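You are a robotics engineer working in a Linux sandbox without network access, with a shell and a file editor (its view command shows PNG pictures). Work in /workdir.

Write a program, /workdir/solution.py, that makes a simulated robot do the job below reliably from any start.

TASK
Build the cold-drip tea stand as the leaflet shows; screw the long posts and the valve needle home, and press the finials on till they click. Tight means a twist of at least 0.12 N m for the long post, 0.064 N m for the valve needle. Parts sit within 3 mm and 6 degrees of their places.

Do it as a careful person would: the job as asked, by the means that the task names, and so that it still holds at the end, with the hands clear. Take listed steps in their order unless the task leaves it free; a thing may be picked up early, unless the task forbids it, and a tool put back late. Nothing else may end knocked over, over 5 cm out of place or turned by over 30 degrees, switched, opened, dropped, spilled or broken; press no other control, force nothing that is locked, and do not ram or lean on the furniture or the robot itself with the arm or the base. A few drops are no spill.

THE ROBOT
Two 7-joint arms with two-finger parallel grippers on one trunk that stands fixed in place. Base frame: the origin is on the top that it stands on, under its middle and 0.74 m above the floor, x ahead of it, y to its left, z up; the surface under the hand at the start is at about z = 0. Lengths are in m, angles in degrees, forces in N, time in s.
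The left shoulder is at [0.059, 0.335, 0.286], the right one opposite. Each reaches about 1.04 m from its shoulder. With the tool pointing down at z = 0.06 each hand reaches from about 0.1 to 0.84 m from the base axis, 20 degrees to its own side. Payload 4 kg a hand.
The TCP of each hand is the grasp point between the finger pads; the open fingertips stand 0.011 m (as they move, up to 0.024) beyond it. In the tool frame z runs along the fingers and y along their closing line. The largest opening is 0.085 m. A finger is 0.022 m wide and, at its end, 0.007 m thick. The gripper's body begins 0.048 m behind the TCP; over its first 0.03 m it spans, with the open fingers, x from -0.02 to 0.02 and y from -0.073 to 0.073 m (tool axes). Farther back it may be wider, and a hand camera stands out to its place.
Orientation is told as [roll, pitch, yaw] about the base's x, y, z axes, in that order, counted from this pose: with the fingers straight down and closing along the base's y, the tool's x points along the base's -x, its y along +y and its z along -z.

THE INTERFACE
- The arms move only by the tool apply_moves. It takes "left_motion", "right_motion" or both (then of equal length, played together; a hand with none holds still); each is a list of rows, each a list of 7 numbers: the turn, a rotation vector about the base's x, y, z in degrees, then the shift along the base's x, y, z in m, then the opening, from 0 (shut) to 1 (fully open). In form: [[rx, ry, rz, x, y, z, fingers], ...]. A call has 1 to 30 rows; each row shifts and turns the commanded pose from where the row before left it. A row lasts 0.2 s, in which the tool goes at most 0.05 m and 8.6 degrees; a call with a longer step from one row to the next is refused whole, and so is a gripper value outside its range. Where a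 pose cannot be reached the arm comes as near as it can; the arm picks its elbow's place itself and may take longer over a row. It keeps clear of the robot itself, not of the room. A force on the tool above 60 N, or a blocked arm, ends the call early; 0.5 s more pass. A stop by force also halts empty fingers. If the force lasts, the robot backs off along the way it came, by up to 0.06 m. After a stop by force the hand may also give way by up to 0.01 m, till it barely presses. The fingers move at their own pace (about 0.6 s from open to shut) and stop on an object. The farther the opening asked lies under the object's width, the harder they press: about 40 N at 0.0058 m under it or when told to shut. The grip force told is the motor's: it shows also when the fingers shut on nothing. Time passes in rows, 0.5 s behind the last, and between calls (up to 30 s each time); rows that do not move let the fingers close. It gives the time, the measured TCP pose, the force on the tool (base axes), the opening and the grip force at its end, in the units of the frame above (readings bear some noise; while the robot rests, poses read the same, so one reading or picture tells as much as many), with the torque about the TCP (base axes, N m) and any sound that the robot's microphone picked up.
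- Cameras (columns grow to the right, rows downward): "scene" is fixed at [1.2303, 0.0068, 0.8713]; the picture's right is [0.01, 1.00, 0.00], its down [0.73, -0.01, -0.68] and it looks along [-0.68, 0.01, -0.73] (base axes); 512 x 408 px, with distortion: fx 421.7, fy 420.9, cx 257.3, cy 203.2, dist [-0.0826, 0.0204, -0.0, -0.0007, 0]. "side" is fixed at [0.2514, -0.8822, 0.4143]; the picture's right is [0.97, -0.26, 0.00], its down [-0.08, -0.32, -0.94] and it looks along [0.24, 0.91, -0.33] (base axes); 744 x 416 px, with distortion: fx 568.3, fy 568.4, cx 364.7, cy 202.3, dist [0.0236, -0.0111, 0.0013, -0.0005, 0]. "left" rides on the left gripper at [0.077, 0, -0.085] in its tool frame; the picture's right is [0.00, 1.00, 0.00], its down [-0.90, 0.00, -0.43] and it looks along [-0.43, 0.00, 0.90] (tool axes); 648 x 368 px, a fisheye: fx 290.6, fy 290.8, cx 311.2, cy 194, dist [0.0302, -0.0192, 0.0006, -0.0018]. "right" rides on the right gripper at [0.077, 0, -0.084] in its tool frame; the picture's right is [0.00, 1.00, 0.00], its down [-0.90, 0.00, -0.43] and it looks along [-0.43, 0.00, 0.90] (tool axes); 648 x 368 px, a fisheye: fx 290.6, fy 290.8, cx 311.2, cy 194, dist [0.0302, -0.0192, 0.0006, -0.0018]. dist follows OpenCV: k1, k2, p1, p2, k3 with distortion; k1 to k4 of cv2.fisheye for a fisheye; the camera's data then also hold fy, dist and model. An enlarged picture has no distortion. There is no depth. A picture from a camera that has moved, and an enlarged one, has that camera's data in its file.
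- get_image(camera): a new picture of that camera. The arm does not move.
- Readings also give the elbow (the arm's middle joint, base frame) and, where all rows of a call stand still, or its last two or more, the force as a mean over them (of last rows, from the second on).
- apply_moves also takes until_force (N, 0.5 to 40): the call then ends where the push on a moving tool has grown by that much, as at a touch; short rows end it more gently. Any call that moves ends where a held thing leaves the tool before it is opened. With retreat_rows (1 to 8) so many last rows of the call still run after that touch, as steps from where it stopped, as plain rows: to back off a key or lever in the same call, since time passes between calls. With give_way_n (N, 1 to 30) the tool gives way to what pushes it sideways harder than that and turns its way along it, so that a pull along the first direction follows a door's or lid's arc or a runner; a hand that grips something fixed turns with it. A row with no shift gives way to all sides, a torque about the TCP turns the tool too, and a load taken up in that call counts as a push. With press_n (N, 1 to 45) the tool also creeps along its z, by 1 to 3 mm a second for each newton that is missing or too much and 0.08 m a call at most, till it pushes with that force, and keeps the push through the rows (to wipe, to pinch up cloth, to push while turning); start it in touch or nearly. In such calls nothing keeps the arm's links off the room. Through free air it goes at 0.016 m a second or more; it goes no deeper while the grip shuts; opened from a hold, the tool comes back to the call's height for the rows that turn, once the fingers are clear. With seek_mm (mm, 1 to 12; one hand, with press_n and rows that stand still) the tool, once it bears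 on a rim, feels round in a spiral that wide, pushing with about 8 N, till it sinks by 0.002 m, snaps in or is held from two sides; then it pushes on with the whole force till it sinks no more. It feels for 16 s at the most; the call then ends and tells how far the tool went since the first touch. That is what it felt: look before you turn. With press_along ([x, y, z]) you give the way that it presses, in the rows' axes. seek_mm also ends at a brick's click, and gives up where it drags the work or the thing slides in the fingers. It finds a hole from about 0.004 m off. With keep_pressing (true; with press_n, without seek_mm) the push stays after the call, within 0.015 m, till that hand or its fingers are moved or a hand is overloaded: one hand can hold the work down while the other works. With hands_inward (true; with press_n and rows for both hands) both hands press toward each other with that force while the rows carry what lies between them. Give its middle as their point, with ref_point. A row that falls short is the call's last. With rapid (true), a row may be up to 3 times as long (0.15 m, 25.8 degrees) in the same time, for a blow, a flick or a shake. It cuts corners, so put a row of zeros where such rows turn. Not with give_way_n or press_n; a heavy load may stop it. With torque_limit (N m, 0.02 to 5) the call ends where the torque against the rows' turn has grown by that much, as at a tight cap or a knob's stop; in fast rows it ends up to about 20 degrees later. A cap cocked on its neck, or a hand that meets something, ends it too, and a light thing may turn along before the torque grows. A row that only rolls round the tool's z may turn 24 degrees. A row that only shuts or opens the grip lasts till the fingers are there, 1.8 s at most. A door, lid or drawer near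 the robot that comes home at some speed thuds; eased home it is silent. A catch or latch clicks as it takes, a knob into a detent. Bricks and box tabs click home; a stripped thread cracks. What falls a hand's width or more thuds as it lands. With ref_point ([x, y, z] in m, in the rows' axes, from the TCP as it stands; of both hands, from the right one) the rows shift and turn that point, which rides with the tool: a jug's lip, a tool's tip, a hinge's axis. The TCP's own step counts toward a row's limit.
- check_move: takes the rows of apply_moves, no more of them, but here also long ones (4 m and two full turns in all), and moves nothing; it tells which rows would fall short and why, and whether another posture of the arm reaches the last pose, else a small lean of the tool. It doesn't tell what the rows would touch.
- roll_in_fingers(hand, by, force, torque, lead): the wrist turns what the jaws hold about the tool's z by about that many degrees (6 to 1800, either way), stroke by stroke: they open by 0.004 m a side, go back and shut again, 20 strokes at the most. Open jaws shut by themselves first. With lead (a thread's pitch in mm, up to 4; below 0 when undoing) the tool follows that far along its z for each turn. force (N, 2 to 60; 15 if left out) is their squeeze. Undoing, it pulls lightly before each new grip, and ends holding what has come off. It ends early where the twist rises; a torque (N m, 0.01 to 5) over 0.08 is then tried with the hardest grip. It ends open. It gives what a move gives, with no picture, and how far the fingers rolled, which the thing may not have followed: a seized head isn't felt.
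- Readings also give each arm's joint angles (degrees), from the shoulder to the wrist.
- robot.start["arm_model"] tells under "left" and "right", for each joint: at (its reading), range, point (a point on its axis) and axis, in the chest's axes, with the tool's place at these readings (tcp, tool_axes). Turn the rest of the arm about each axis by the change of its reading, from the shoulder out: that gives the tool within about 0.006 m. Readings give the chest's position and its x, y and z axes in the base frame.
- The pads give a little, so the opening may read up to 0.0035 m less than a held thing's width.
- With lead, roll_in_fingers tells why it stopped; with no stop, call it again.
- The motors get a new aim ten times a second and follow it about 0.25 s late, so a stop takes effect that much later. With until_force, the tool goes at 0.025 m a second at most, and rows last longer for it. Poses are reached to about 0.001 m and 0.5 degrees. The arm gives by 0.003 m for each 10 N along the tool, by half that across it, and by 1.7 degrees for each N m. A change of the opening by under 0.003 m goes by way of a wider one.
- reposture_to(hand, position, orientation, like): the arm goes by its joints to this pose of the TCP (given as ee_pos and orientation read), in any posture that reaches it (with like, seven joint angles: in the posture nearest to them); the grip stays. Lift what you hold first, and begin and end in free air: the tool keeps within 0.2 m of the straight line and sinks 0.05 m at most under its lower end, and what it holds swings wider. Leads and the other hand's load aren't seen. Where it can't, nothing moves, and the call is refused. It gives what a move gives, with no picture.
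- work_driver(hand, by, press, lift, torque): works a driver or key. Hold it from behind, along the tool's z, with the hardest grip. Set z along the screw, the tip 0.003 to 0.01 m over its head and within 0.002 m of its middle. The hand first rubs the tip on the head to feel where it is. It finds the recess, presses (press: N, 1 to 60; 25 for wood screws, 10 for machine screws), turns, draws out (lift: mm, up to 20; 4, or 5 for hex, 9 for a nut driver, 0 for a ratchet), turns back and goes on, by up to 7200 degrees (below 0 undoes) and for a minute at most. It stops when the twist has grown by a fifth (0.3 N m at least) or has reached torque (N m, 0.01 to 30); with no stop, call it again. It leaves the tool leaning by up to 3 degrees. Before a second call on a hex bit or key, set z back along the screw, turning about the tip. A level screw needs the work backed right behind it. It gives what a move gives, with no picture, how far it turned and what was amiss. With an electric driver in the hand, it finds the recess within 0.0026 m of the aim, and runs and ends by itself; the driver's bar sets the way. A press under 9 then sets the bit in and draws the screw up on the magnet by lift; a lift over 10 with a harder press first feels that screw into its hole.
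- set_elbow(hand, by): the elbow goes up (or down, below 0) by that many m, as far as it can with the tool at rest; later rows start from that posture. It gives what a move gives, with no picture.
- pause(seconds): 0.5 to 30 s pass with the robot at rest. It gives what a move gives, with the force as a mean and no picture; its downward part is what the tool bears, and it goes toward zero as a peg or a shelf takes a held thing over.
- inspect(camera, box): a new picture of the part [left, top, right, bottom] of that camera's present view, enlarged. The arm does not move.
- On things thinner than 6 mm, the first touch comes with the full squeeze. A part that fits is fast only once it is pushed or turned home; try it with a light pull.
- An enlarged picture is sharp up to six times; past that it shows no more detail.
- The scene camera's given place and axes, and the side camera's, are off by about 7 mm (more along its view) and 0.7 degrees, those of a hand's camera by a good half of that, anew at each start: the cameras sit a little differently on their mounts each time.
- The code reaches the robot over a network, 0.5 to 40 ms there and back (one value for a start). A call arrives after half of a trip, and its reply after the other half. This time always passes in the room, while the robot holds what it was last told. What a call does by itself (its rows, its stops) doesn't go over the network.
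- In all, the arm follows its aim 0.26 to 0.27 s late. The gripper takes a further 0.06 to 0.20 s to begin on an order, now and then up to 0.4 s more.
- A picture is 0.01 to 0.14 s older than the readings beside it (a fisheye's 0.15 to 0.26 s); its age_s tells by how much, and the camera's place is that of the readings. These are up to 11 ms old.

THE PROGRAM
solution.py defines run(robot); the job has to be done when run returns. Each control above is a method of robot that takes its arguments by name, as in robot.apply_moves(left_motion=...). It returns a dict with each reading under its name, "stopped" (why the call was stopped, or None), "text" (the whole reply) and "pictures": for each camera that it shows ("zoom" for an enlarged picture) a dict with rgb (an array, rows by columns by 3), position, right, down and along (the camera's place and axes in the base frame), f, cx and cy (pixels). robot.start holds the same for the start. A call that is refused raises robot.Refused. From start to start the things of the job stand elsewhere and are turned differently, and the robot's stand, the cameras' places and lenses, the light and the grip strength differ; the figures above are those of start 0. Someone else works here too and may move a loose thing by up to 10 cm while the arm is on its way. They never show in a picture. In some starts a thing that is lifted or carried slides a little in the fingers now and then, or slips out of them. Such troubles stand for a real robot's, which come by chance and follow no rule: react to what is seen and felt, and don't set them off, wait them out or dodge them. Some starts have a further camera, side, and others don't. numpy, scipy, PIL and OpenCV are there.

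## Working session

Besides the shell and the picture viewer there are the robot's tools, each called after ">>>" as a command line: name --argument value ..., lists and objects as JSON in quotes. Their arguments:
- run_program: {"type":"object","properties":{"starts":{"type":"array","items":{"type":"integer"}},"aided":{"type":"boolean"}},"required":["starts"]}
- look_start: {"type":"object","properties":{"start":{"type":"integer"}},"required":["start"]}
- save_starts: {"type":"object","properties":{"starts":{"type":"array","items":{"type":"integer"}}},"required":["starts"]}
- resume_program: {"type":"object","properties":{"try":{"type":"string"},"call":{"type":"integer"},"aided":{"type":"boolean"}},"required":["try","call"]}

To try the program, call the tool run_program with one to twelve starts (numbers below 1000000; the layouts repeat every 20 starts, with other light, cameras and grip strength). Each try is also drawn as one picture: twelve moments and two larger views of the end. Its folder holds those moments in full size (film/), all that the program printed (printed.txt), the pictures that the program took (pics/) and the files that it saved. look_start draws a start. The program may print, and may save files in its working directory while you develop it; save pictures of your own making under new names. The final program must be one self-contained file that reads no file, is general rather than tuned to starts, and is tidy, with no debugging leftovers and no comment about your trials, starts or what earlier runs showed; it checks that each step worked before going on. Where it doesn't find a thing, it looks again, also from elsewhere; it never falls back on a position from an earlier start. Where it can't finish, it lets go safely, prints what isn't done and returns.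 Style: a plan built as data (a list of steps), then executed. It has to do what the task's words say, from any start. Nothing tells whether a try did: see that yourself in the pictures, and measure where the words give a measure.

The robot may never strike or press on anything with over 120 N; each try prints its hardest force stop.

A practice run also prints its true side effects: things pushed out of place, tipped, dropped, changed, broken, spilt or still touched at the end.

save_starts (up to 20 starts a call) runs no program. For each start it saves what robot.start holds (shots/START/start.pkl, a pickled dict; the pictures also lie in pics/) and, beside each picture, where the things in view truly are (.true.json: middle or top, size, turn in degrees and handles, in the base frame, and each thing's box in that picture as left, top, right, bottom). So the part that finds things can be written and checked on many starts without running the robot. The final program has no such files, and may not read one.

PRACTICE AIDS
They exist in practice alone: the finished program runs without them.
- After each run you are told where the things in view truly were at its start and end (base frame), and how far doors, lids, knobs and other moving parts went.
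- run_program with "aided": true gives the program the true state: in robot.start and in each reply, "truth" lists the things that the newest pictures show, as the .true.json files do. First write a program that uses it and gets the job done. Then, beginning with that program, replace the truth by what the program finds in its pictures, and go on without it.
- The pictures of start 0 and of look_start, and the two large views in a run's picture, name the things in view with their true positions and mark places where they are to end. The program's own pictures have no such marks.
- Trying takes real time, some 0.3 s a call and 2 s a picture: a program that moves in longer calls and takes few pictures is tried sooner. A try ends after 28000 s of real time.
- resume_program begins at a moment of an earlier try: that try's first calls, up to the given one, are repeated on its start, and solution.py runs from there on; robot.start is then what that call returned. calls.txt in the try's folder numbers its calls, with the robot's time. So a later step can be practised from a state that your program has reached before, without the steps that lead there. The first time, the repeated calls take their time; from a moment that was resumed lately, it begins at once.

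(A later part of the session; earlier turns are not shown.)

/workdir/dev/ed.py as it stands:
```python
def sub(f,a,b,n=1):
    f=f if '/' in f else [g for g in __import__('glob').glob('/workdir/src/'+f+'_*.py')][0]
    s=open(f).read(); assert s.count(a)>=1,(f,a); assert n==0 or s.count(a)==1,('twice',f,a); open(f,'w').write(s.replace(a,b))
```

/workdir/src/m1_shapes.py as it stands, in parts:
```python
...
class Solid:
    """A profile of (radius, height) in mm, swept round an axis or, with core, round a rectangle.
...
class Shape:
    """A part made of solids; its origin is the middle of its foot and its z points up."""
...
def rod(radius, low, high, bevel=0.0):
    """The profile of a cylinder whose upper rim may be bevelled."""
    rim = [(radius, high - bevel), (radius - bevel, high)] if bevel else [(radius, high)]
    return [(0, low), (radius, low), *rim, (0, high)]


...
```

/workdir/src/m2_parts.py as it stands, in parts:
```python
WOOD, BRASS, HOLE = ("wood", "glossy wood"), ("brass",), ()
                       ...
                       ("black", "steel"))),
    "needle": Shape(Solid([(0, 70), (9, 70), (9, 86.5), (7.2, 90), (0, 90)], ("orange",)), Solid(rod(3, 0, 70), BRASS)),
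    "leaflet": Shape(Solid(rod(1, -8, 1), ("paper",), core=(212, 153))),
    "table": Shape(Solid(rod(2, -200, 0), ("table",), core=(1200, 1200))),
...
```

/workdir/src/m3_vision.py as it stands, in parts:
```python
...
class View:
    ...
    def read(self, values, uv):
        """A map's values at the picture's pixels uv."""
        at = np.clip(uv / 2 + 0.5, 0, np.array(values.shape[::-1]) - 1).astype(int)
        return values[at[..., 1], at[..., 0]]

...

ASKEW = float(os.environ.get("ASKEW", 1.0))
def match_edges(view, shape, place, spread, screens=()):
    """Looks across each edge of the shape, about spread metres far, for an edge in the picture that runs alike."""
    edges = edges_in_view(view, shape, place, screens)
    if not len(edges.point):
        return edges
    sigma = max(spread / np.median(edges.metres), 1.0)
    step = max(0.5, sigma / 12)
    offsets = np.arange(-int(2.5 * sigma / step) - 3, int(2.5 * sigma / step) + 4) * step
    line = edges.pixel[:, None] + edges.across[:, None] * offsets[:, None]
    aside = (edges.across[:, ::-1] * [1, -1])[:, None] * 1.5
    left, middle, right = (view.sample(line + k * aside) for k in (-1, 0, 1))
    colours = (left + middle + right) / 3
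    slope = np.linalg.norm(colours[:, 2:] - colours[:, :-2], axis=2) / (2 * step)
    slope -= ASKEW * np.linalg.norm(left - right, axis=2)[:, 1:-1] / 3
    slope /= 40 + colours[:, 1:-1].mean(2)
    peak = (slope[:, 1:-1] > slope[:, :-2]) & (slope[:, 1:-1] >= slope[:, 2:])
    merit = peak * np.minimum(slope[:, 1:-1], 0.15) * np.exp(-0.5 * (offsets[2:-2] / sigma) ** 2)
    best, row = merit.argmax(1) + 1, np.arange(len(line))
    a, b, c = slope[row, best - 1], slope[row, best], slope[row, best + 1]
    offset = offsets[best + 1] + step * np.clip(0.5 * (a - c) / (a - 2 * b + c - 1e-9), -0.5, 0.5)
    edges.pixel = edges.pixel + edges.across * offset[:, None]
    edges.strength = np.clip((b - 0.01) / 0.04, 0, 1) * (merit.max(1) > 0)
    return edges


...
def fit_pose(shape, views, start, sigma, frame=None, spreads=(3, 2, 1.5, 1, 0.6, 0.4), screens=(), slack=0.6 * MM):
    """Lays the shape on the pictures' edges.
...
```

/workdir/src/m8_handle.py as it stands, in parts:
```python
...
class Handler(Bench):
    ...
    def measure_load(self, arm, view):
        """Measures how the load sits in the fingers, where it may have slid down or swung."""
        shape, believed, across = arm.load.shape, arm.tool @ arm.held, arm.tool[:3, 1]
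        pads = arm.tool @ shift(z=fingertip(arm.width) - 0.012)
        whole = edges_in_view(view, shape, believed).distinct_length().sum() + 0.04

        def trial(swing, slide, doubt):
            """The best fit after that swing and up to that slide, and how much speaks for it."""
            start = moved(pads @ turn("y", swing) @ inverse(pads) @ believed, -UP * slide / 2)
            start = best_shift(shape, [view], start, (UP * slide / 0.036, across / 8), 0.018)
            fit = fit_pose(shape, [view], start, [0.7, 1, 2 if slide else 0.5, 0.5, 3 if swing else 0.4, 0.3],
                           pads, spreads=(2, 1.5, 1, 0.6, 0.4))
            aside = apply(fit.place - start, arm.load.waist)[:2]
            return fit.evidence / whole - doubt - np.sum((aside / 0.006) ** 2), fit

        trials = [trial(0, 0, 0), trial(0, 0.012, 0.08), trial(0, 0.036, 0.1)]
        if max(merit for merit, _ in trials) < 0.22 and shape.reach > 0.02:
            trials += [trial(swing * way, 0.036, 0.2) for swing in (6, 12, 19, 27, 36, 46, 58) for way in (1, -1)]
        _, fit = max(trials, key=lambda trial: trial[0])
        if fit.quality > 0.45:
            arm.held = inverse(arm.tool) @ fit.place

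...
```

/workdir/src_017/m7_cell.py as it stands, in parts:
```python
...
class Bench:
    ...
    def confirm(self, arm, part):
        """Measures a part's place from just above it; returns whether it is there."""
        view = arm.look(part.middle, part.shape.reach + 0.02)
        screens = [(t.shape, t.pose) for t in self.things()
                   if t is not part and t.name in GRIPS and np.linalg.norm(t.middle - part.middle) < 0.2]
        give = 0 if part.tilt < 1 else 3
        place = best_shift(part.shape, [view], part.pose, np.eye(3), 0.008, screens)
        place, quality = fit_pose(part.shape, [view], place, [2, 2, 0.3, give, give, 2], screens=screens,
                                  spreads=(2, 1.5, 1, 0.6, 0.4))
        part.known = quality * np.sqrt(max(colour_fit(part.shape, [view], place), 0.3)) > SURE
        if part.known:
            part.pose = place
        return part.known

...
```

```bash
cd /workdir && cat dev/harness.py build.sh lg.sh; cat dev/fake.py
```

```text
import pickle, time, traceback, resource, builtins
np.set_printoptions(precision=4, suppress=True, linewidth=200)
LOG = open("log.txt", "w", buffering=1)
TEXT = open("texts.txt", "w", buffering=1)
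STATE = dict(clock=0.0, truth=[], n=0, depth=0)
def log(*a):
    print(f"[{STATE['n']:4d} {STATE['clock']:6.1f}]" + "  " * STATE["depth"], *a, file=LOG)
def say(*a):
    builtins.print(f"[{STATE['n']}]", *a); log("SAY", *a)
    STATE["said"] = STATE.get("said", 0) + 1
    if STATE["said"] > int(CFG.get("TROUBLES", 99)): raise RuntimeError("enough trouble")
def P(p):
    if p is None: return "None"
    return f"({p[0,3]*1000:.1f},{p[1,3]*1000:.1f},{p[2,3]*1000:.1f} z=({p[0,2]:.3f},{p[1,2]:.3f},{p[2,2]:.3f}) h{heading(p):.1f})"
def brief(x):
    if isinstance(x, Arm): return x.hand
    if isinstance(x, Thing): return f"{x.name}{P(x.pose)}s{x.score:.2f}"
    if isinstance(x, Step): return f"{x.part}@{x.x},{x.z}"
    if isinstance(x, Job): return f"job(st{x.stage} m{x.misses} t{x.turned:.0f})"
    if isinstance(x, Grasp): return f"Grasp(t{x.tilt} o{x.opening*1000:.0f} held{P(x.held)})"
    if isinstance(x, View): return f"view{getattr(x,'n','?')}"
    if isinstance(x, np.ndarray): return P(x) if x.shape == (4, 4) else str(x.round(4)) if x.size < 8 else "array"
    if isinstance(x, (list, tuple)): return "[" + ",".join(brief(y) for y in x) + "]" if len(x) < 5 else f"list{len(x)}"
    if isinstance(x, float): return f"{x:.3f}"
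    if callable(x) or isinstance(x, (Shape, Camera, Room)): return "."
    return str(x)[:60]
class Logged:
    def __init__(s, robot):
        s._r = robot; s.start = robot.start; s.Refused = robot.Refused
    def __getattr__(s, name):
        f = getattr(s._r, name)
        def call(**kw):
            try: r = f(**kw)
            except Exception as e:
                STATE["n"] = s._r._n - 1; log("!!", name, repr(e)[:300]); raise
            STATE["n"] = s._r._n - 1; STATE["clock"] = r.get("clock", STATE["clock"])
            if r.get("truth"): STATE["truth"] = r["truth"]
            if name == "check_move":
                if "fall short" in r["text"]: log("check_move:", r["text"][:300].replace("\n", " | "))
                return r
            if name == "inspect": return r
            if STATE["clock"] > float(CFG.get("CLOCK", 1e9)): raise RuntimeError("out of time")
            if r["stopped"] or "press_n" in kw: print(STATE["n"], r["text"], "\n", file=TEXT)
            hands = [kw["hand"]] if "hand" in kw else [h for h in HANDS if h + "_motion" in kw]
            opts = {k: (round(v, 3) if isinstance(v, float) else v) for k, v in kw.items() if "motion" not in k and k not in ("hand", "position", "orientation", "like", "press_along")}
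            for h in hands:
                rows = np.array(kw.get(h + "_motion", [[0] * 7]))
                log(f"{name[:5]} {h[0].upper()} n{len(rows)} d{(rows[:,3:6].sum(0)*1000).round(1)}", opts or "", "->", (np.array(r[h + "_ee_pos"]) * 1000).round(1), np.array(r[h + "_orientation"]).round(1),
                    f"w{r[h+'_grip_width']*1000:.1f} g{r[h+'_gripper_force']:.0f} F{np.array(r[h+'_force']).round(1)} Tz{r[h+'_torque'][2]:.2f}", "STOP " + r["stopped"] if r["stopped"] else "")
            known = ("left joints allow", "right joints allow", "clock", "left_", "right_", "chest", "stopped", "pictures", "truth", "text")
            extra = {k: v for k, v in r.items() if not k.startswith(known)}
            lines = [l for l in r["text"].split("\n") if l.strip() and not l.startswith(known)]
            if extra or lines: log("    extra", extra, lines)
            return r
        return call
def traced(cls, name, after=None, enter=False):
    f = getattr(cls, name) if isinstance(cls, type) else cls[name]
    def g(*a, **kw):
        args = " ".join(brief(x) for x in (a[1:] if isinstance(cls, type) else a))
        if enter: log(">", name, args)
        t = time.process_time(); STATE["depth"] += 1
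        try: r = f(*a, **kw)
        except Trouble as e:
            STATE["depth"] -= 1; log("<", name, "TROUBLE", e); raise
        STATE["depth"] -= 1
        log("<", name, "" if enter else args, "=", brief(r), f"cpu{time.process_time()-t:.1f}")
        if after: after(r, *a)
        return r
    setattr(cls, name, g) if isinstance(cls, type) else cls.__setitem__(name, g)
VIEWS = open("views.pkl", "wb")
_look = Arm.look
def look(s, point, radius):
    v = _look(s, point, radius); v.n = STATE["n"]
    pickle.dump(dict(n=v.n, hand=s.hand, tool=s.tool, width=s.width, mount=s.camera.mount, mat=s.camera.mat_colour, given=v.given, f=v.focal, c=v.centre,
                     load=s.load and s.load.name, held=s.held, truth=STATE["truth"], things=[(t.name, t.pose) for t in BUILDER[0].things() if t.name in SHAPES],
                     built=len(BUILDER[0].built)), VIEWS); VIEWS.flush()
    log("look", s.hand, (np.array(point) * 1000).round(), f"r{radius*1000:.0f} dist{np.linalg.norm(v.eye-point)*1000:.0f} f{v.focal:.0f}")
    return v
Arm.look = look
def near_truth(point, reach=0.03):
    T = STATE["truth"]; T = T["things"] if isinstance(T, dict) else T
    for t in T:
        d = np.array(t["centre"]) - point
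        if np.linalg.norm(d) < reach: log("      truth", t["name"], (d * 1000).round(1), "yaw", t.get("yaw"), "tilt", t.get("tilt"), "z", t.get("foot_top_z"))
def stock(r, b, *a):
    for t in b.loose: log("   ", brief(t), f"tilt{t.tilt:.0f}")
BUILDER = []
for _n in ("get_bearings", "fetch", "pick", "insert", "screw_home", "reposition", "set_down", "carry_out", "park", "finish", "lay_plinth", "put_back", "grip_from_above", "click_home"):
    if _n == "park": continue
    if hasattr(Builder, _n): traced(Builder, _n, enter=True)
traced(Builder, "take_stock", stock, enter=True)
traced(Builder, "study", lambda r, b, part: (log("      found", brief(part), f"tilt{part.tilt:.0f}"), near_truth(part.middle)), enter=True)
traced(Builder, "confirm", lambda r, b, arm, part: near_truth(part.middle))
traced(Builder, "measure_load", lambda r, b, arm, *a: (log("      held", P(arm.held)), near_truth(apply(arm.tool @ arm.held, arm.load.shape.middle))))
traced(Builder, "check_fit", lambda r, b, job: near_truth(job.part.middle, 0.012), enter=True)
for _n in ("choose_grasp", "measure_stand", "measure_seat", "calibrate_on", "hover", "room_to_turn"):
    traced(Builder, _n)
traced(globals(), "calibrate", lambda r, cam, *a: (log("      mount", (cam.mount[:3, 3] * 1000).round(2), turn_between(np.eye(4), cam.mount).round(2)), r is not None and near_truth(apply(r, SHAPES["plinth"].middle))))
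traced(Arm, "twist")
_fit_pose = fit_pose
def fit_pose(shape, views, start, *a, **kw):
    r = _fit_pose(shape, views, start, *a, **kw)
    if sys._getframe(1).f_code.co_name != "refine":
        who = sys._getframe(1).f_code.co_name; who = sys._getframe(2).f_code.co_name if who == "fit_built" else who
        log("fit", who, f"q{r[1]:.2f} d", ((r[0] - start)[:3, 3] * 1000).round(1), "rot", turn_between(start, r[0]).round(1))
    return r
import sys
class Saver(pickle.Pickler):
    def persistent_id(s, o):
        if isinstance(o, Logged): return ("robot",)
        if isinstance(o, View): return ("view",)
        if isinstance(o, type) and globals().get(o.__name__) is o and o.__module__ == Builder.__module__: return ("class", o.__name__)
        if isinstance(o, Shape):
            for k, v in SHAPES.items():
                if v is o: return ("shape", k)
class Loader(pickle.Unpickler):
    def persistent_load(s, i):
        return None if i[0] == "view" else s.robot if i[0] == "robot" else globals()[i[1]] if i[0] == "class" else SHAPES[i[1]]
_carry_out = Builder.carry_out
def carry_out(s, step):
    k = PLAN.index(step)
    if k < len(s.done): return True
    if k >= int(CFG.get("STOP", 99)): return False
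    ok = _carry_out(s, step)
    if ok:
        with open(f"ck{k+1:02d}_{STATE['n']}.pkl", "wb") as f: Saver(f).dump(s.__dict__)
    return ok
Builder.carry_out = carry_out
_init = Builder.__init__
def init(s, robot):
    BUILDER.append(s)
    if "RESUME" in CFG:
        L = Loader(open("/workdir/" + CFG["RESUME"], "rb")); L.robot = robot; s.__dict__.update(L.load()); s.done = PLAN[:len(s.done)]
        if "after_resume" in globals(): after_resume(s, robot)
    else: _init(s, robot)
Builder.__init__ = init
_run = run
def run(robot):
    global print
    print = lambda *a, **kw: builtins.print(*a, **kw) if "file" in kw else say(*a)
    t = time.process_time()
    try: _run(Logged(robot))
    except Exception:
        log(traceback.format_exc()); builtins.print(traceback.format_exc()[-900:])
    builtins.print(f"clock {STATE['clock']:.0f} calls {STATE['n']} cpu {time.process_time()-t:.0f} mem {resource.getrusage(0).ru_maxrss//1024}")
#!/bin/bash
# build.sh            -> final solution.py
# build.sh dev [k=v]  -> with the logging harness (RESUME=path STOP=n)
cd /workdir
python3 - "$@" <<'P'
import glob,sys
parts=[open(f).read().strip('\n') for f in sorted(glob.glob('src/m*.py'))]
text='\n\n\n'.join(parts)+'\n'
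if len(sys.argv)>1:
    cfg=dict(a.split('=',1) for a in sys.argv[2:])
    text+='\n\nCFG = '+repr(cfg)+'\n'+open('dev/harness.py').read()
    if 'EXTRA' in cfg: text+='\n'+open(cfg['EXTRA']).read()
open('solution.py','w').write(text)
compile(text,'solution.py','exec'); print(text.count('\n'),'lines')
P
#!/bin/bash
# lg.sh run from to
awk -v a=${2:-0} -v b=${3:-99999} '{n=substr($0,2,4)+0} n>=a && n<=b' runs/$1/log.txt | grep -v 'joints allow a turn about the tool.s z of": \[[-0-9., ]*\]} \["[a-z]* joints allow[^"]*"\]$' | grep -v '> park\|< park\|< pick\|< fetch\|< carry \|< measure_load\|< measure_stand' | sed -e 's/  */ /g' -e 's/stopped in row//; s/: the force on the tool changed by as much as was.*//; s/ cpu0\.[0-9]//; s/ z=(-\?0.000,-\?0.000,1.000)//g' | cut -c1-${W:-190}
# the planner against a kinematic stand-in for the robot
exec(open('/workdir/dev/lib.py').read())
import time
SC=pickle.load(open('/workdir/dev/scenes.pkl','rb'))
class Fake:
    Refused=RuntimeError
    def __init__(s,i):
        s.start=pickle.load(open(f'/workdir/shots/{i}/start.pkl','rb'))
        s.K={h:Kinematics(s.start,h) for h in HANDS}; s.q={h:np.radians(s.start[h+'_joint angles']) for h in HANDS}
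        s.cmd={h:s.K[h].forward(s.q[h])[0] for h in HANDS}; s.w={h:.085 for h in HANDS}; s.part=0; s.turned=0; s.stops=0; s.q7=[]; s.t=0; s.n=0; s.rep=0
        s.start.update(s.reply()); s.floor=None
    def reply(s,stopped=None):
        r=dict(stopped=stopped,text='',clock=s.t); s.n+=1
        for h in HANDS:
            T=s.K[h].forward(s.q[h])[0]
            r.update({h+'_ee_pos':T[:3,3],h+'_orientation':Rotation.from_matrix((T@DOWN)[:3,:3]).as_euler('xyz',degrees=True),h+'_joint angles':np.degrees(s.q[h]),h+'_grip_width':s.w[h],h+'_force':[0,0,0],h+'_torque':[0,0,0],h+'_gripper_force':0})
        return r
    def apply_moves(s,left_motion=None,right_motion=None,until_force=None,rapid=False,press_n=None,torque_limit=None,**kw):
        h='left' if left_motion else 'right'; rows=left_motion or right_motion; assert len(rows)<=30
        for r in rows:
            assert np.linalg.norm(r[3:6])<=.05 and np.linalg.norm(r[:3])<=(25.8 if rapid else 8.6),r
            nxt=nudged(s.cmd[h],np.r_[r[3:6],np.radians(r[:3])])
            if until_force and 0<-r[5]<0.0021 and r is rows[-2 if len(rows)>1 else -1] and r[6]==0: return s.reply('touch')
            if torque_limit:
                if s.turned>1200 and abs(r[2])>1: s.stops+=1; s.turned*=s.stops%2; return s.reply('the torque grew')
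                s.turned+=-r[2]; s.q7.append(np.degrees(s.q[h][6]))
            s.cmd[h]=nxt; s.t+=max(.2,np.linalg.norm(r[3:6])/.025 if until_force else 0)
            for _ in range(4): s.q[h]=np.clip(s.q[h]+s.K[h].step(s.q[h],s.cmd[h])[0],*np.radians(s.start["arm_model"][h]["range"]).T)
            s.w[h]=max(r[6]*.085,s.part if r[6]==0 else 0)
        s.t+=.5
        if os.environ.get('Q'): print('   ',h,len(rows),'rapid' if rapid else '',torque_limit or '',np.degrees(s.q[h]).round(),(s.cmd[h][:3,3]*1000).round(),round(distance(s.cmd[h],s.K[h].forward(s.q[h])[0])*1000))
        r=s.reply(); r['heard']='snap'
        if press_n: s.cmd[h]=moved(s.cmd[h],-UP*.0006*press_n)
        return r
    def check_move(s,**kw): return dict(text='ok')
    def reposture_to(s,hand,position,orientation,like):
        s.q[hand]=np.radians(like); s.cmd[hand]=s.K[hand].forward(s.q[hand])[0]; s.t+=4; s.rep+=1; return s.reply()
def look(s,point,radius): s.robot.pics=getattr(s.robot,'pics',0)+1; return 'view'
Arm.look=look
class Dry(Builder):
    def __init__(s,robot,i,spin=None):
        super().__init__(robot); s.robot=robot; s.i=i; s.log=[]; s.spin=spin
    def get_bearings(s,names):
        for arm in s.arms: arm.rise_to(.37)
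        n=len(s.overview(0)); d=SC[s.i]
        T=Table.__new__(Table); T.__dict__.update(d['table']); T.things=[Thing("table", np.eye(4), margin=0.0), Thing("mat", T.mat, Shape(Solid(rod(1, -20, MAT_TOP / MM), ("mat",), core=T.half / MM)), margin=0.0)]
        s.table=T; s.leaflet=Thing('leaflet',d['leaflet'],margin=6*MM)
        P=[p for k,p in d['parts'] if k=='plinth'][0]
        s.log.append(f'views {n}')
        for arm in s.arms: s.calibrate_on(arm,Thing('plinth',P),FAR_STATIONS)
        s.loose=[Thing(k,p) for k,p in d['parts']]
        for t in s.loose:
            t.known=t.tilt<6 and t.name!='finial'
            if t.name=='needle': s.fixtures.append(Thing("holder", standing(t.pose[:3, 3])))
            if s.spin is not None and 80<t.tilt<100 or s.spin is not None and t.tilt==76: t.pose=tipped(t.shape,t.pose,'z',s.spin)
    def calibrate_on(s,arm,plinth,stations):
        n=len(s.views(arm, plinth.pose[:3, 3], 0.14, stations, heading(arm.home @ DOWN))); s.log[-1]+=f' c{n}'; return n>1
    def confirm(s,arm,part): arm.look(0,0); s.robot.part=part.width; return True
    def search(s,views,*a,**k):
        if len(views)<3: s.log.append(f'(study {len(views)})')
        class S:
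            def find(_,*a,**k): return s.studying.pose,.9
        return S()
    def study(s,part): s.studying=part; super().study(part)
    def measure_load(s,arm,view): pass
    def measure_seat(s,job,view,place): return moved(s.built[0].pose@job.step.seat,UP*job.step.thread*MM*(job.stage<FAST))
    def take_stock(s,*a): raise RuntimeError('stock')
    def take_hold(s,arm,part,grasp):
        c=min(s.room(arm,without=part).clearance(column(grasp.tool,STANDOFF),tool_cloud(grasp.opening)),default=.02)
        r=super().take_hold(arm,part,grasp)
        s.log.append(f"{part.name[:5]}:{arm.hand[0].upper()}{grasp.tilt or ''}"+('' if grasp.opening-part.width>.012 or grasp.opening==WIDEST else 'n')+('' if r else '?'))
        if VERB: print(part.name,arm.hand,grasp.tilt,'held',(grasp.held[:3,3]*1000).round(1),'clear',round(c*1000,1),np.degrees(arm.joints).round())
        return r
    def room_to_turn(s,*a):
        r=super().room_to_turn(*a)
        if r!=[-296,296]: s.log.append(f'(span {r})')
        return r
    def set_down(s,arm,targets):
        part=arm.load; super().set_down(arm,targets); s.log.append(f'(down T{part.tilt:.0f})')
def fit_pose(shape,views,start,*a,**k): return start,1.0
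VERB=os.environ.get('V')
if __name__=='__main__':
  for a in sys.argv[1:]:
    i=int(a); t=time.time(); R=Fake(i); b=Dry(R,i,float(os.environ['SPIN']) if 'SPIN' in os.environ else None)
    for step in PLAN:
        if not b.carry_out(step): b.log.append('FAILED '+step.part); break
    b.finish(); print(i,*b.log,f'| robot {R.t:.0f}s calls {R.n} pics {R.pics} rep {R.rep} q7 {min(R.q7,default=0):.0f}..{max(R.q7,default=0):.0f} cpu {time.time()-t:.0f}s',flush=True)
```

```bash
cd /workdir && cat dev/ed.py dev/lib.py dev/t4.py dev/t25.py dev/t27.py dev/studies.py; nproc; free -g
```

```text
def sub(f,a,b,n=1):
    f=f if '/' in f else [g for g in __import__('glob').glob('/workdir/src/'+f+'_*.py')][0]
    s=open(f).read(); assert s.count(a)>=1,(f,a); assert n==0 or s.count(a)==1,('twice',f,a); open(f,'w').write(s.replace(a,b))
import pickle,glob,json,sys,os
for f in sorted(glob.glob('/workdir/src/m*.py')): exec(compile(open(f).read(),f,'exec'))
np.set_printoptions(precision=4,suppress=True,linewidth=170)
def draw(view,items,scale=1):
    im=cv2.resize(view.image.astype(np.uint8)[:,:,::-1],None,fx=scale,fy=scale,interpolation=cv2.INTER_CUBIC).copy()
    for shape,place in items:
        uv=edges_in_view(view,shape,place).pixel
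        for p in uv: cv2.circle(im,tuple(np.round(((p+.5)*scale-.5)*16).astype(int)),12,(255,0,255),-1,cv2.LINE_AA,4)
    return im
def grid(ims,cols,w,out):
    ims=[cv2.resize(i,(w,int(i.shape[0]*w/i.shape[1])),interpolation=cv2.INTER_AREA) for i in ims]
    h=max(i.shape[0] for i in ims)
    ims=[np.vstack([i,np.zeros((h-i.shape[0],w,3),np.uint8)]) for i in ims]
    while len(ims)%cols: ims.append(ims[0]*0)
    cv2.imwrite(out,np.vstack([np.hstack(ims[k:k+cols]) for k in range(0,len(ims),cols)]))
def survey(i):
    return pickle.load(open(sorted(glob.glob(f'/workdir/runs/01[12]_start{i}/survey.pkl'))[0],'rb'))
def ray(v,uv):
    d=np.r_[(np.array(uv)-v.centre)/v.focal,1]; return v.eye,unit(v.pose[:3,:3]@d)
def tri(obs):
    A=np.zeros((3,3));b=np.zeros(3)
    for v,uv in obs:
        o,d=ray(v,uv); M=np.eye(3)-np.outer(d,d); A+=M; b+=M@o
    return np.linalg.solve(A,b)
def onplane(v,uv,z):
    o,d=ray(v,uv); return o+d*(z-o[2])/d[2]
NAMES={'stand plinth':'plinth','cork coaster':'coaster','white beaker':'beaker','stand shelf':'shelf','short post':'short post','green dripper':'dripper','leaf strainer':'strainer','red spreader':'spreader','water tank':'tank','tank lid':'lid','long post':'long post','brass finial':'finial'}
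def truth(i):
    out={}
    for f in glob.glob(f'/workdir/shots/{i}/pics/*.true.json'):
        for t in json.load(open(f))['things']: out[(t['name'],tuple(t['centre']))]=dict(t,kind=NAMES[t['name']])
    return list(out.values())
def views_of(i,cams=None):
    cams=cams or {h:Camera() for h in HANDS}; out=[]
    for z in survey(i)['views'][:12]:
        T=z['tool'][z['hand']] if isinstance(z['tool'],dict) else z['tool']
        v=View(z,cams[z['hand']],T,0.085); v.hand=z['hand']; v.tag=z['tag']; out.append(v)
    for h in HANDS: cams[h].mat_colour=mat_colour([v for v in out if v.hand==h and v.tag=='survey'])
    return cams,out
def calibrated(i):
    M=pickle.load(open('/workdir/dev/mounts.pkl','rb'))[i]
    return views_of(i,{h:Camera(M[h]) for h in HANDS})
PAL={"mat":(90,60,30),"table":(60,90,90),"floor":(0,50,50),"white":(255,255,255),"black":(0,0,0),"steel":(140,140,140),"glass":(255,220,0),"wood":(120,190,240),"glossy wood":(220,200,255),"shaded wood":(40,100,180),"dark wood":(160,0,160),"brass":(0,255,255),"green":(0,200,0),"leaves":(120,255,160),"red":(0,0,255),"orange":(0,140,255)}
def classmap(v):
    return sum(v.colours[k][...,None]/255*np.array(c) for k,c in PAL.items()).clip(0,255).astype(np.uint8)
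def run_views(run):
    out={}; f=open(f'/workdir/runs/{run}/views.pkl','rb')
    while True:
        try: d=pickle.load(f)
        except EOFError: break
        out[d['n']]=d
    g=sorted(glob.glob(f'/workdir/runs/{run}/pics/*_zoom.png'),key=lambda f:int(os.path.basename(f).split('_')[0]))
    if len(g)!=len(out): print('pics',len(g),'views',len(out))
    for d,f in zip(list(out.values())[::-1],g[::-1]): d['file']=f
    return out
def load_view(run,d):
    rgb=cv2.imread(d['file'])[:,:,::-1]; G=d['given']
    v=View(dict(rgb=rgb,f=d['f'],cx=d['c'][0],cy=d['c'][1],right=G[:3,0],down=G[:3,1],along=G[:3,2],position=G[:3,3]),Camera(d['mount'],d['mat']),d['tool'],d['width']); v.d=d; v.n=d['n']
    return v
exec(open('/workdir/dev/lib.py').read())
import time,resource
ORDER=['plinth','shelf','shelf','dripper','spreader','needle','coaster','long post','long post','beaker','lid','short post','short post','strainer','tank','finial','finial']
def check(i,V,tag=''):
    t0=time.time()
    mat=Table(V); L=find_leaflet(V)
    S=Search(V,mat,*WORK_AREA,0.004,[]); S.claim(L); tr=truth(i); line=f'{i}:'; items=[]; sc=[]
    parts=[Thing(n) for n in ORDER]; S.assign(parts,.19)
    for p in parts:
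        n,P,s=p.name,p.pose,p.score
        if not s: line+=f' [{n} NONE]'; continue
        items.append((SHAPES[n],P)); c=apply(P,SHAPES[n].middle); tilt=angle(P[:3,2],UP); sc.append(int(s*100))
        if n=='needle':
            if tilt>6: line+=f' [needle {np.round(c,3)} T{tilt:.0f}]'
            continue
        t=min((t for t in tr if t['kind']==n),key=lambda t:np.linalg.norm(c-t['centre'])); e=np.linalg.norm(c-t['centre'])*1000
        if e>4 or abs(tilt-t['tilt'])>6: line+=f" [{n} e{e:.0f} T{tilt:.0f}/{t['tilt']} s{s:.2f}]"
    print(line,'|',*sc,f'{time.time()-t0:.0f}s {resource.getrusage(0).ru_maxrss//1024}MB',flush=True)
    grid([draw(v,items)[:520] for v in V],3,648,f'pics/det{i}.png')
for a in sys.argv[1:]:
    if a.isdigit(): check(int(a),calibrated(int(a))[1][:6])
    else:
        D=list(run_views(a).values()); last={d['hand']:d for d in D[:12]+[d for d in D[12:18]]}
        V=[load_view(a,dict(d,mount=last[d['hand']]['mount'],mat=last[d['hand']]['mat'])) for d in D[:6]]
        check(int(a.split('start')[1])%20,V)
exec(open('/workdir/dev/lib.py').read()); exec(open('/workdir/dev/studies.py').read())
import collections,types,time
R=collections.defaultdict(list); mode=sys.argv[1]; only=sys.argv[3:] 
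rng=np.random.default_rng(0); t0=time.time(); N=0
for run in sorted(os.path.basename(p) for p in glob.glob(f'/workdir/runs/{sys.argv[2]}_start*')):
    for n,d in run_views(run).items():
        if not d['load'] or only and d['load'] not in only or np.abs(d['tool'][2,3]-.36)<.02 and d['f']>600 and 0: continue
        v=load_view(run,d); sh=SHAPES[d['load']]; part=Thing(d['load'])
        arm=types.SimpleNamespace(load=part,tool=d['tool'],held=d['held'],width=d['width'])
        Handler.measure_load(None,arm,v); N+=1
        T=d['truth']['things'] if isinstance(d['truth'],dict) else d['truth']
        T=[t for t in T if NAMES.get(t['name'])==d['load']]; p=arm.tool@arm.held; c=apply(p,sh.middle)
        t=min(T,key=lambda t:np.linalg.norm(t['centre']-c),default=dict(centre=c,tilt=angle(p[:3,2],UP)))
        e=np.linalg.norm(t['centre']-c)*1000; a=abs(t['tilt']-angle(p[:3,2],UP))
        jump=distance(arm.held,d['held'])*1000
        if e>3 or a>3 or jump>5: R[d['load']].append(f"{run[-3:]}/{n} e{e:.1f} a{a:.0f} jump{jump:.0f}")
        elif mode=='sim':
            true=arm.held
            for k in range(2):
                slide,swing,dx=(rng.uniform(4,26),0,0) if k==0 else (rng.uniform(0,8),rng.uniform(-30,30),rng.uniform(-1,1))
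                if sh.height<0.05: slide/=3
                pads=shift(z=fingertip(arm.width)-0.012)
                arm.held=inverse(arm.tool)@moved(arm.tool@pads@turn('y',swing)@inverse(pads)@shift(dx*MM)@true,UP*slide*MM); e0=distance(arm.held,true)*1000
                Handler.measure_load(None,arm,v); N+=1
                e=distance(arm.held,true)*1000; a=angle(arm.held[:3,2],true[:3,2])
                if e>2.5 or a>4: R[d['load']].append(f"SIM {run[-3:]}/{n} s{slide:.0f} w{swing:.0f} e{e0:.0f}>{e:.1f} a{a:.0f}")
for k,v in R.items(): print(k,' | '.join(v))
print(N,'calls',time.time()-t0)
exec(open('/workdir/dev/lib.py').read()); exec(open('/workdir/dev/studies.py').read())
import time
TABLES={}
def table_of(run):
    if run not in TABLES:
        D=list(run_views(run).values()); last={d['hand']:d for d in D[:18]}
        TABLES[run]=Table([load_view(run,dict(d,mount=last[d['hand']]['mount'],mat=last[d['hand']]['mat'])) for d in D[:6]])
    return TABLES[run]
S=studies(sys.argv[1]+'_start*',name=sys.argv[2] if len(sys.argv)>2 and sys.argv[2]!='all' else None)
pick=[int(a) for a in sys.argv[3:]]
for k,s in enumerate(S):
    if pick and k not in pick: continue
    vs=study_views(s); t=s['truth']; t0=time.time(); spot=s['spot'][:2]
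    d=vs[-1].d; things=[Thing(n,p) for n,p in d['things'] if n in GRIPS]
    things=[x for x in things if not (x.name==s['name'] and np.linalg.norm(x.middle-s['spot'])<0.003)]
    built=things[len(things)-d['built']:] if d['built'] else []
    search=Search(vs,table_of(s['run']),spot-0.04,spot+0.04,0.002,[(b.shape,b.pose) for b in built])
    for x in things: search.claim(x)
    place,score=search.study(s['name']) if hasattr(search,'study') else search.find(s['name'],count=12,reach=0.008,enough=0.85)
    if place is None: print(k,s['run'][-3:],s['views'][0],s['name'],'NONE',t and t['tilt']); continue
    tilt=angle(place[:3,2],UP); e=np.linalg.norm(apply(place,SHAPES[s['name']].middle)-t['centre'])*1000 if t else -1
    bad=(not t and score>SURE) or t and (e>3 or abs(tilt-t['tilt'])>6 or score<SURE)
    print(k,s['run'][-3:],s['views'][0],s['name'],f"s{score:.2f} e{e:.1f} T{tilt:.0f}/{t and t['tilt']} {time.time()-t0:.1f}s",'BAD' if bad else '',flush=True)
# labelled studies from runs: list of dict(run,name,views(n),truth)
import re
def studies(pattern='017_start*',name=None):
    out=[]
    for path in sorted(glob.glob(f'/workdir/runs/{pattern}/log.txt')):
        run=path.split('/')[-2]; cur=None
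        for l in open(path):
            m=re.match(r'\[ *(\d+) +[\d.]+\] +(.*)',l)
            if not m: continue
            n,t=int(m[1]),m[2]
            if t.startswith('> study'):
                mm=re.match(r'> study ([a-z ]+)\((.*?),(.*?),(.*?) z=\((.*?)\)',t); cur=dict(run=run,name=mm[1],views=[],at=np.array([float(x) for x in mm.groups()[1:4]])*MM)
            elif cur is not None and t.startswith('look'):
                cur['views'].append(n); cur['spot']=np.array([float(x) for x in re.search(r'\[(.*?)\]',t)[1].split()])*MM
            elif cur is not None and t.startswith('found'):
                if cur['views'] and (not name or cur['name']==name): out.append(cur)
                cur=None
    return out
_RV={}
def study_views(s):
    if s['run'] not in _RV: _RV[s['run']]=run_views(s['run'])
    vs=[load_view(s['run'],_RV[s['run']][n]) for n in s['views']]
    T=[t for v in vs for t in (v.d['truth']['things'] if isinstance(v.d['truth'],dict) else v.d['truth']) if NAMES.get(t['name'])==s['name']]
    T=[t for t in T if np.linalg.norm(np.array(t['centre'])-s['spot'])<0.05]
    s['truth']=min(T,key=lambda t:np.linalg.norm(np.array(t['centre'])-s['spot'])) if T else None
    return vs
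def crop(v,point,half,items=(),size=300):
    uv=v.project(point); r=half*v.focal/np.linalg.norm(v.eye-point); k=size/(2*r)
    im=cv2.warpAffine(v.image[:,:,::-1],np.float32([[k,0,size/2-k*uv[0]],[0,k,size/2-k*uv[1]]]),(size,size),flags=cv2.INTER_CUBIC)
    for shape,place in items:
        for p in edges_in_view(v,shape,place).pixel: cv2.circle(im,tuple(np.round(((p-uv)*k+size/2)*16).astype(int)),12,(255,0,255),-1,cv2.LINE_AA,4)
    return im
2
               total        used        free      shared  buff/cache   available
Mem:               3           0           3           0           0           3
Swap:              0           0           0
```

```bash
cd /workdir && cat > /tmp/e.py <<'E'
exec(open('/workdir/dev/ed.py').read())
sub('m3','ASKEW = float(os.environ.get("ASKEW", 1.0))\n','')
sub('m3','slope -= ASKEW * np.linalg.norm','slope -= np.linalg.norm')
sub('m2','''Shape(Solid([(0, 70), (9, 70), (9, 86.5), (7.2, 90), (0, 90)], ("orange",)), Solid(rod(3, 0, 70), BRASS)),''','''Shape(Solid([(0, 70), (9, 70), (9, 86.5), (7.2, 90), (0, 90)], ("orange",)),
                    Solid(rod(3, 0, 70), BRASS)),''')
sub('m7','''        place, quality = fit_pose(part.shape, [view], place, [2, 2, 0.3, give, give, 2], screens=screens,
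                                  spreads=(2, 1.5, 1, 0.6, 0.4))''','''        place, quality, _ = fit_pose(part.shape, [view], place, [2, 2, 0.3, give, give, 2], screens=screens,
                                     spreads=(2, 1.5, 1, 0.6, 0.4))''')
sub('m8','''[0.7, 1, 2 if slide else 0.5, 0.5, 3 if swing else 0.4, 0.3]''','''[1, 1, 2 if slide else 1, 0.7, 3 if swing else 1, 0.5]''')
sub('m8','''        trials = [trial(0, 0, 0), trial(0, 0.012, 0.08), trial(0, 0.036, 0.1)]
        if max''','''        trials = [trial(0, 0, 0)]
        if trials[0][0] < 0.35:
            trials += [trial(0, 0.012, 0.08), trial(0, 0.036, 0.1)]
        if max''')
E
python3 /tmp/e.py; (OMP_NUM_THREADS=1 python3 dev/t25.py real 017 > /tmp/t25r.txt 2>&1 &) ; OMP_NUM_THREADS=1 python3 dev/t25.py sim 017 > /tmp/t25s.txt 2>&1; cat /tmp/t25r.txt; echo; cat /tmp/t25s.txt
```

```text
short post 101/395 e17.6 a1 jump18 | 101/398 e18.0 a3 jump1
coaster 102/200 e4.2 a4 jump2
long post 103/172 e2.6 a1 jump6 | 103/175 e5.1 a3 jump0 | 111/138 e1.6 a1 jump25 | 111/146 e23.3 a9 jump0 | 111/155 e5.9 a8 jump21 | 111/158 e8.0 a3 jump2
tank 106/685 e3.5 a3 jump2
finial 108/364 e0.7 a5 jump1 | 115/419 e3.0 a15 jump0 | 115/489 e2.2 a89 jump0 | 115/492 e13.2 a85 jump1 | 115/503 e17.0 a88 jump6 | 115/506 e11.3 a88 jump0 | 115/509 e36.8 a89 jump27 | 115/512 e11.4 a76 jump0 | 115/515 e11.8 a88 jump0 | 115/527 e11.9 a90 jump1 | 115/539 e11.6 a90 jump0
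135 calls 10.24907398223877

coaster SIM 101/229 s1 w30 e9>33.5 a3 | 102/200 e4.2 a4 jump2 | SIM 106/272 s0 w22 e6>2.5 a4 | SIM 115/194 s1 w-20 e7>2.3 a6 | SIM 115/222 s1 w-19 e5>4.7 a19 | SIM 119/312 s1 w27 e7>13.1 a27
beaker SIM 101/291 s19 w0 e19>2.7 a0 | SIM 108/203 s5 w9 e10>2.6 a1
dripper SIM 101/327 s7 w26 e21>7.5 a5
strainer SIM 101/344 s1 w6 e5>4.8 a5 | SIM 119/442 s0 w-4 e4>3.5 a4 | SIM 119/456 s3 w0 e3>2.9 a1
short post 101/395 e17.6 a1 jump18 | 101/398 e18.0 a3 jump1 | SIM 101/437 s6 w-16 e16>5.0 a1 | SIM 102/302 s2 w23 e18>2.8 a3 | SIM 106/455 s2 w-22 e3>2.7 a2 | SIM 106/553 s6 w29 e35>5.3 a1 | SIM 108/295 s3 w2 e4>3.5 a3 | SIM 119/490 s5 w28 e26>2.6 a1 | SIM 119/507 s5 w29 e10>5.1 a2 | SIM 119/549 s21 w0 e21>7.6 a26 | SIM 119/549 s7 w8 e8>5.6 a11
finial SIM 101/476 s4 w0 e4>3.4 a0 | SIM 101/476 s2 w-18 e5>10.5 a18 | SIM 101/503 s4 w0 e4>3.9 a0 | SIM 101/503 s0 w8 e4>3.4 a8 | SIM 101/526 s5 w0 e5>2.8 a0 | SIM 101/540 s6 w0 e6>5.9 a0 | SIM 101/540 s3 w27 e8>7.5 a27 | SIM 102/361 s2 w28 e8>7.8 a28 | SIM 106/618 s2 w-19 e7>10.3 a19 | SIM 106/645 s2 w-25 e7>10.4 a25 | 108/364 e0.7 a5 jump1 | SIM 108/391 s1 w29 e9>10.3 a29 | SIM 115/393 s2 w-22 e6>12.1 a22 | 115/419 e3.0 a15 jump0 | SIM 115/442 s2 w-9 e2>2.3 a9 | 115/489 e2.2 a89 jump0 | 115/492 e13.2 a85 jump1 | 115/503 e17.0 a88 jump6 | 115/506 e11.3 a88 jump0 | 115/509 e36.8 a89 jump27 | 115/512 e11.4 a76 jump0 | 115/515 e11.8 a88 jump0 | 115/527 e11.9 a90 jump1 | 115/539 e11.6 a90 jump0 | SIM 119/600 s2 w-5 e2>1.6 a5 | SIM 119/629 s2 w14 e3>3.2 a14 | SIM 119/653 s1 w-16 e5>4.8 a16 | SIM 119/667 s1 w28 e8>8.0 a28
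needle SIM 101/577 s6 w13 e21>21.0 a13 | SIM 119/707 s19 w0 e19>18.9 a0 | SIM 119/707 s3 w5 e7>7.0 a5
long post SIM 102/85 s7 w29 e42>42.3 a29 | SIM 102/137 s8 w23 e34>4.2 a2 | SIM 103/86 s16 w0 e16>3.4 a0 | SIM 103/86 s5 w21 e30>2.8 a1 | SIM 103/163 s7 w-27 e39>2.6 a1 | 103/172 e2.6 a1 jump6 | 103/175 e5.1 a3 jump0 | SIM 106/163 s7 w-29 e42>12.7 a1 | SIM 108/75 s6 w-24 e35>3.4 a1 | SIM 111/86 s3 w-5 e8>6.2 a4 | 111/138 e1.6 a1 jump25 | 111/146 e23.3 a9 jump0 | 111/155 e5.9 a8 jump21 | 111/158 e8.0 a3 jump2 | SIM 111/172 s7 w11 e18>2.6 a1 | SIM 115/77 s5 w-28 e39>11.3 a1 | SIM 115/131 s7 w2 e7>3.0 a2 | SIM 119/232 s1 w-3 e4>4.5 a3
spreader SIM 106/431 s3 w26 e12>2.7 a10 | SIM 115/311 s1 w-17 e7>3.0 a5
tank 106/685 e3.5 a3 jump2
363 calls 51.97064018249512
```

```bash
cd /workdir && grep -h "torque_limit" runs/017_start10[168]/log.txt | sed -e 's/.*F\[//' -e 's/\].*//' | python3 -c "
import sys,numpy as np
F=np.array([[float(x) for x in l.split()] for l in sys.stdin]); print(np.hypot(F[:,0],F[:,1]).round(0))"; grep -h -A3 "seek" runs/017_start*/texts.txt | grep -i "felt\|stopped" | sed -e 's/[0-9.]\+/N/g' | sort | uniq -c | sort -rn | head; grep -h "STOP" runs/017_start*/log.txt | sed -e 's/.*STOP//' -e 's/[0-9.]\+/N/g' | sort | uniq -c | sort -rn | cut -c1-330; W=200 ./lg.sh 017_start107 | grep -n -A28 "> lay_plinth" | head -90
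```

```text
[ 2.  3. 13. 10. 16.  3. 10.  2.  1.  7.  9. 14.  5. 13.  9. 11.  2.  1.
  3.  2.  3.  3.  1.  1.  1.  3.  7.  5. 10. 12.  7.  5.  1.  1.  8. 15.
 16.  9. 10.  5. 15.  1.  2.  1.  1.  2.  2.  1.  1.  0.  5. 11.  6. 11.
  3.  9.  2.  2.  1.  3.  2.  2.  6. 16.  6.  1.  1.  2.  3.  3.  2.  1.
  1.  1.]
     89  stopped in row N (left hand): the force on the tool changed by as much as was asked; the commanded pose now lies on the row's line, as far along as the tool got
     33  stopped in row N (right hand): the force on the tool changed by as much as was asked; the commanded pose now lies on the row's line, as far along as the tool got
     31  stopped in row N (left hand): the torque grew by the amount asked; the commanded pose is now the measured one
     10  stopped in row N (right hand): the torque grew by the amount asked; the commanded pose is now the measured one
      4  stopped in row N (left hand): it sank and bears again, or is held from two sides; the commanded pose is now the measured one
      3  stopped in row N (left hand): the held thing left the tool; the commanded pose is now the measured one
      1  stopped in row N (right hand): it sank and bears again, or is held from two sides; the commanded pose is now the measured one
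      1  stopped in row N (left hand): the arm was blocked; the commanded pose is now the measured one
63:[ 46 59.9] > lay_plinth 
64-[ 46 59.9] > reposition plinth(702.3,19.6,10.0 h40.7)s1.00 .
65-[ 46 59.9] < choose_grasp [plinth(702.3,19.6,10.0 h40.7)s1.00] list15 list10 0.040 = [left,plinth(702.3,19.6,10.0 h40.7)s1.00,Grasp(t10 o85 held(-11.5,0.0,34.0 z=(0.174,0.000,-0.985) h180.0))]
66-[ 46 59.9] > pick left plinth(702.3,19.6,10.0 h40.7)s1.00 Grasp(t10 o85 held(-11.5,0.0,34.0 z=(0.174,0.000,-0.985) h180.0))
67-[ 48 87.9] apply R n15 d[-167.6 -408.1 171.8] -> [ 472.6 -456.4 392.4] [ -0.1 -0.1 162.8] w85.2 g0 F[0.1 0.1 0.1] Tz0.01 
68-[ 49 90.1] repos R n1 d[0 0 0] -> [ 471.5 -454.9 391.2] [ -0.1 -0.1 162.9] w85.2 g0 F[-0.2 0.3 0.1] Tz0.03 
69-[ 51 94.2] apply L n18 d[ 235.7 -436.1 -281.2] -> [707. 17.8 109.8] [ 0.3 10. 167.3] w85.3 g0 F[ 0. 0.2 -1.3] Tz0.03 
70-[ 52 94.2] look left [702. 20. 24.] r133 dist198 f414
71-[ 52 94.2] fit confirm q0.89 d [ 0.5 -0.2 -0.1] rot [-0. 0. 0.1]
72-[ 52 94.2] < confirm left plinth(702.3,19.6,10.0 h40.7)s1.00 = True
73-[ 52 94.2] truth stand plinth [ 1.2 -1.4 0.6] yaw 41.0 tilt 0 z [0.01, 0.037]
74-[ 53 97.7] apply L n14 d[ -1. 1.4 -64.4] {'until_force': 4.0} -> [705.7 19.1 45.9] [ -0.2 9.9 167.3] w85.3 g0 F[ 0.1 -0.6 -0.3] Tz0.03 
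75-[ 54 99.1] apply L n2 d[-0.3 -0.1 0.5] -> [705.3 17.8 47.5] [ -0.1 9.9 167.2] w65.7 g43 F[ 0.5 -2.1 0.7] Tz0.17 
76-[ 55 101.8] apply L n8 d[ 0. 0. 65.] -> [690.8 28. 52.5] [ -1.9 5.6 166.8] w65.4 g41 F[ 0.2 0. -12. ] Tz-0.05 STOP  8 (left hand): the arm was blocked; the commanded pose is now the measured one
77-[ 55 101.8] extra {'stops so far': 1} ['stops so far: 1']
78-[ 55 101.8] < reposition TROUBLE the left arm did not get through ( 8 (left hand): the arm was blocked; the commanded pose is now the measured one)
79-[ 55 101.8] < lay_plinth TROUBLE the left arm did not get through ( 8 (left hand): the arm was blocked; the commanded pose is now the measured one)
80-[ 55 101.8] SAY plinth: the left arm did not get through ( 8 (left hand): the arm was blocked; the commanded pose is now the measured one)
81-[ 55 101.8] > put_back left
82-[ 55 101.8] < put_back TROUBLE there is no place to set it down
83-[ 55 101.8] SAY plinth: there is no place to set it down
84-[ 55 101.8] > put_back left
85-[ 55 101.8] < put_back TROUBLE there is no place to set it down
86-[ 55 101.8] SAY plinth: there is no place to set it down
87-[ 55 101.8] > put_back left
88-[ 55 101.8] < put_back TROUBLE there is no place to set it down
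89-[ 55 101.8] SAY plinth: there is no place to set it down
90-[ 55 101.8] > put_back left
91-[ 55 101.8] < put_back TROUBLE there is no place to set it down
```

```bash
cd /workdir && ls runs/017_start107/ runs/017_start107/film | head -40; cat runs/017_start107/texts.txt | head -60; tail -5 runs/017_start107/log.txt | cut -c1-250; grep -h "F\[" runs/017_start107/log.txt | tail -3 | cut -c1-250
```

```text
runs/017_start107/:
calls.txt
film
film.png
log.txt
pics
printed.txt
solution.py
texts.txt
views.pkl

runs/017_start107/film:
00_0s.png
01_10s.png
02_16s.png
03_28s.png
04_34s.png
05_40s.png
06_46s.png
07_54s.png
08_60s.png
09_90s.png
10_98s.png
11_102s.png
55 clock: 101.8
left_ee_pos: [0.6908, 0.028, 0.0525]
left_orientation: [-1.9, 5.6, 166.8]
left_force: [0.2, 0.0, -12.0]
left_torque: [-0.03, -0.21, -0.05]
left_grip_width: 0.0654
left_gripper_force: 41.4
left_joint angles: [29.4, 63.9, 7.2, 46.7, -3.7, 64.6, -11.9]
left_elbow: [0.3917, 0.1472, 0.4689]
right_ee_pos: [0.4716, -0.4548, 0.3912]
right_orientation: [-0.1, -0.1, 162.9]
right_force: [-0.1, -0.1, -0.2]
right_torque: [-0.06, 0.0, 0.03]
right_grip_width: 0.0852
right_gripper_force: 0.0
right_joint angles: [-17.6, 16.1, -0.8, 72.0, 0.1, 92.0, -0.3]
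right_elbow: [0.1666, -0.3714, 0.6878]
left joints allow a turn about the tool's z of: [210.0, -180.0]
chest position: [0.0001, 0.0, 0.2857]
chest axes: [[1.0, 0.0, -0.0002], [0.0, 1.0, 0.0], [0.0002, 0.0, 1.0]]
stops so far: 1
stopped in row 8 (left hand): the arm was blocked; the commanded pose is now the measured one 

  File "solution.py", line 2147, in say
    if STATE["said"] > int(CFG.get("TROUBLES", 99)): raise RuntimeError("enough trouble")
                                                     ^^^^^^^^^^^^^^^^^^^^^^^^^^^^^^^^^^^^
RuntimeError: enough trouble

[  53   97.7]         apply L n14 d[ -1.    1.4 -64.4] {'until_force': 4.0} -> [705.7  19.1  45.9] [ -0.2   9.9 167.3] w85.3 g0 F[ 0.1 -0.6 -0.3] Tz0.03 
[  54   99.1]         apply L n2 d[-0.3 -0.1  0.5]  -> [705.3  17.8  47.5] [ -0.1   9.9 167.2] w65.7 g43 F[ 0.5 -2.1  0.7] Tz0.17 
[  55  101.8]         apply L n8 d[ 0.  0. 65.]  -> [690.8  28.   52.5] [ -1.9   5.6 166.8] w65.4 g41 F[  0.2   0.  -12. ] Tz-0.05 STOP stopped in row 8 (left hand): the arm was blocked; the commanded pose is now the measured one
```

```bash
cd /workdir && OMP_NUM_THREADS=1 python3 dev/t27.py 017 finial 2>&1 | tail -50
```

```text
0 100 59 finial s0.91 e0.3 T0/0 0.6s 
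1 100 283 finial s0.87 e1.3 T0/0 0.2s 
2 100 293 finial s0.86 e0.7 T0/0 0.2s 
3 100 426 finial s0.86 e0.4 T0/0 0.2s 
4 100 497 finial s0.90 e1.1 T0/0 0.3s 
5 100 691 finial s0.87 e1.0 T0/0 0.2s 
6 100 886 finial s0.91 e1.1 T0/0 0.2s 
7 101 70 finial s0.84 e1.1 T0/0 1.7s 
8 101 487 finial s0.70 e0.5 T91/94 0.9s 
9 101 511 finial s0.83 e0.7 T90/90 0.9s 
10 102 50 finial s0.80 e1.2 T0/0 1.4s 
11 103 50 finial s0.92 e1.7 T0/0 0.7s 
12 106 49 finial s0.87 e0.2 T0/0 0.7s 
13 106 117 finial s0.84 e0.3 T0/0 0.9s 
14 106 601 finial s0.90 e1.6 T0/0 0.3s 
15 106 630 finial s0.90 e1.3 T0/0 0.3s 
16 108 345 finial s0.83 e0.5 T30/30 2.0s 
17 108 376 finial s0.87 e1.6 T0/0 0.3s 
18 111 50 finial s0.71 e1.9 T163/158 1.3s 
19 111 300 finial s0.73 e2.2 T163/158 0.6s 
20 111 379 finial s0.75 e1.0 T159/158 0.8s 
21 111 449 finial s0.71 e2.1 T162/158 0.9s 
22 111 530 finial s0.71 e2.1 T162/158 0.9s 
23 111 601 finial s0.62 e2.9 T0/158 1.0s BAD
24 111 866 finial s0.63 e3.0 T163/158 0.9s BAD
25 115 378 finial s0.87 e0.7 T0/0 0.6s 
26 115 404 finial s0.75 e3.1 T165/180 0.8s BAD
27 115 427 finial s0.82 e0.4 T90/90 0.8s 
28 115 450 finial s0.85 e0.7 T90/90 0.8s 
29 115 473 finial s0.77 e0.8 T91/90 0.8s 
30 119 61 finial s0.82 e0.7 T0/0 1.1s 
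31 119 147 finial s0.88 e1.2 T0/0 0.2s 
32 119 614 finial s0.56 e2.1 T90/158 0.8s BAD
33 119 637 finial s0.87 e0.8 T90/90 0.3s 
```

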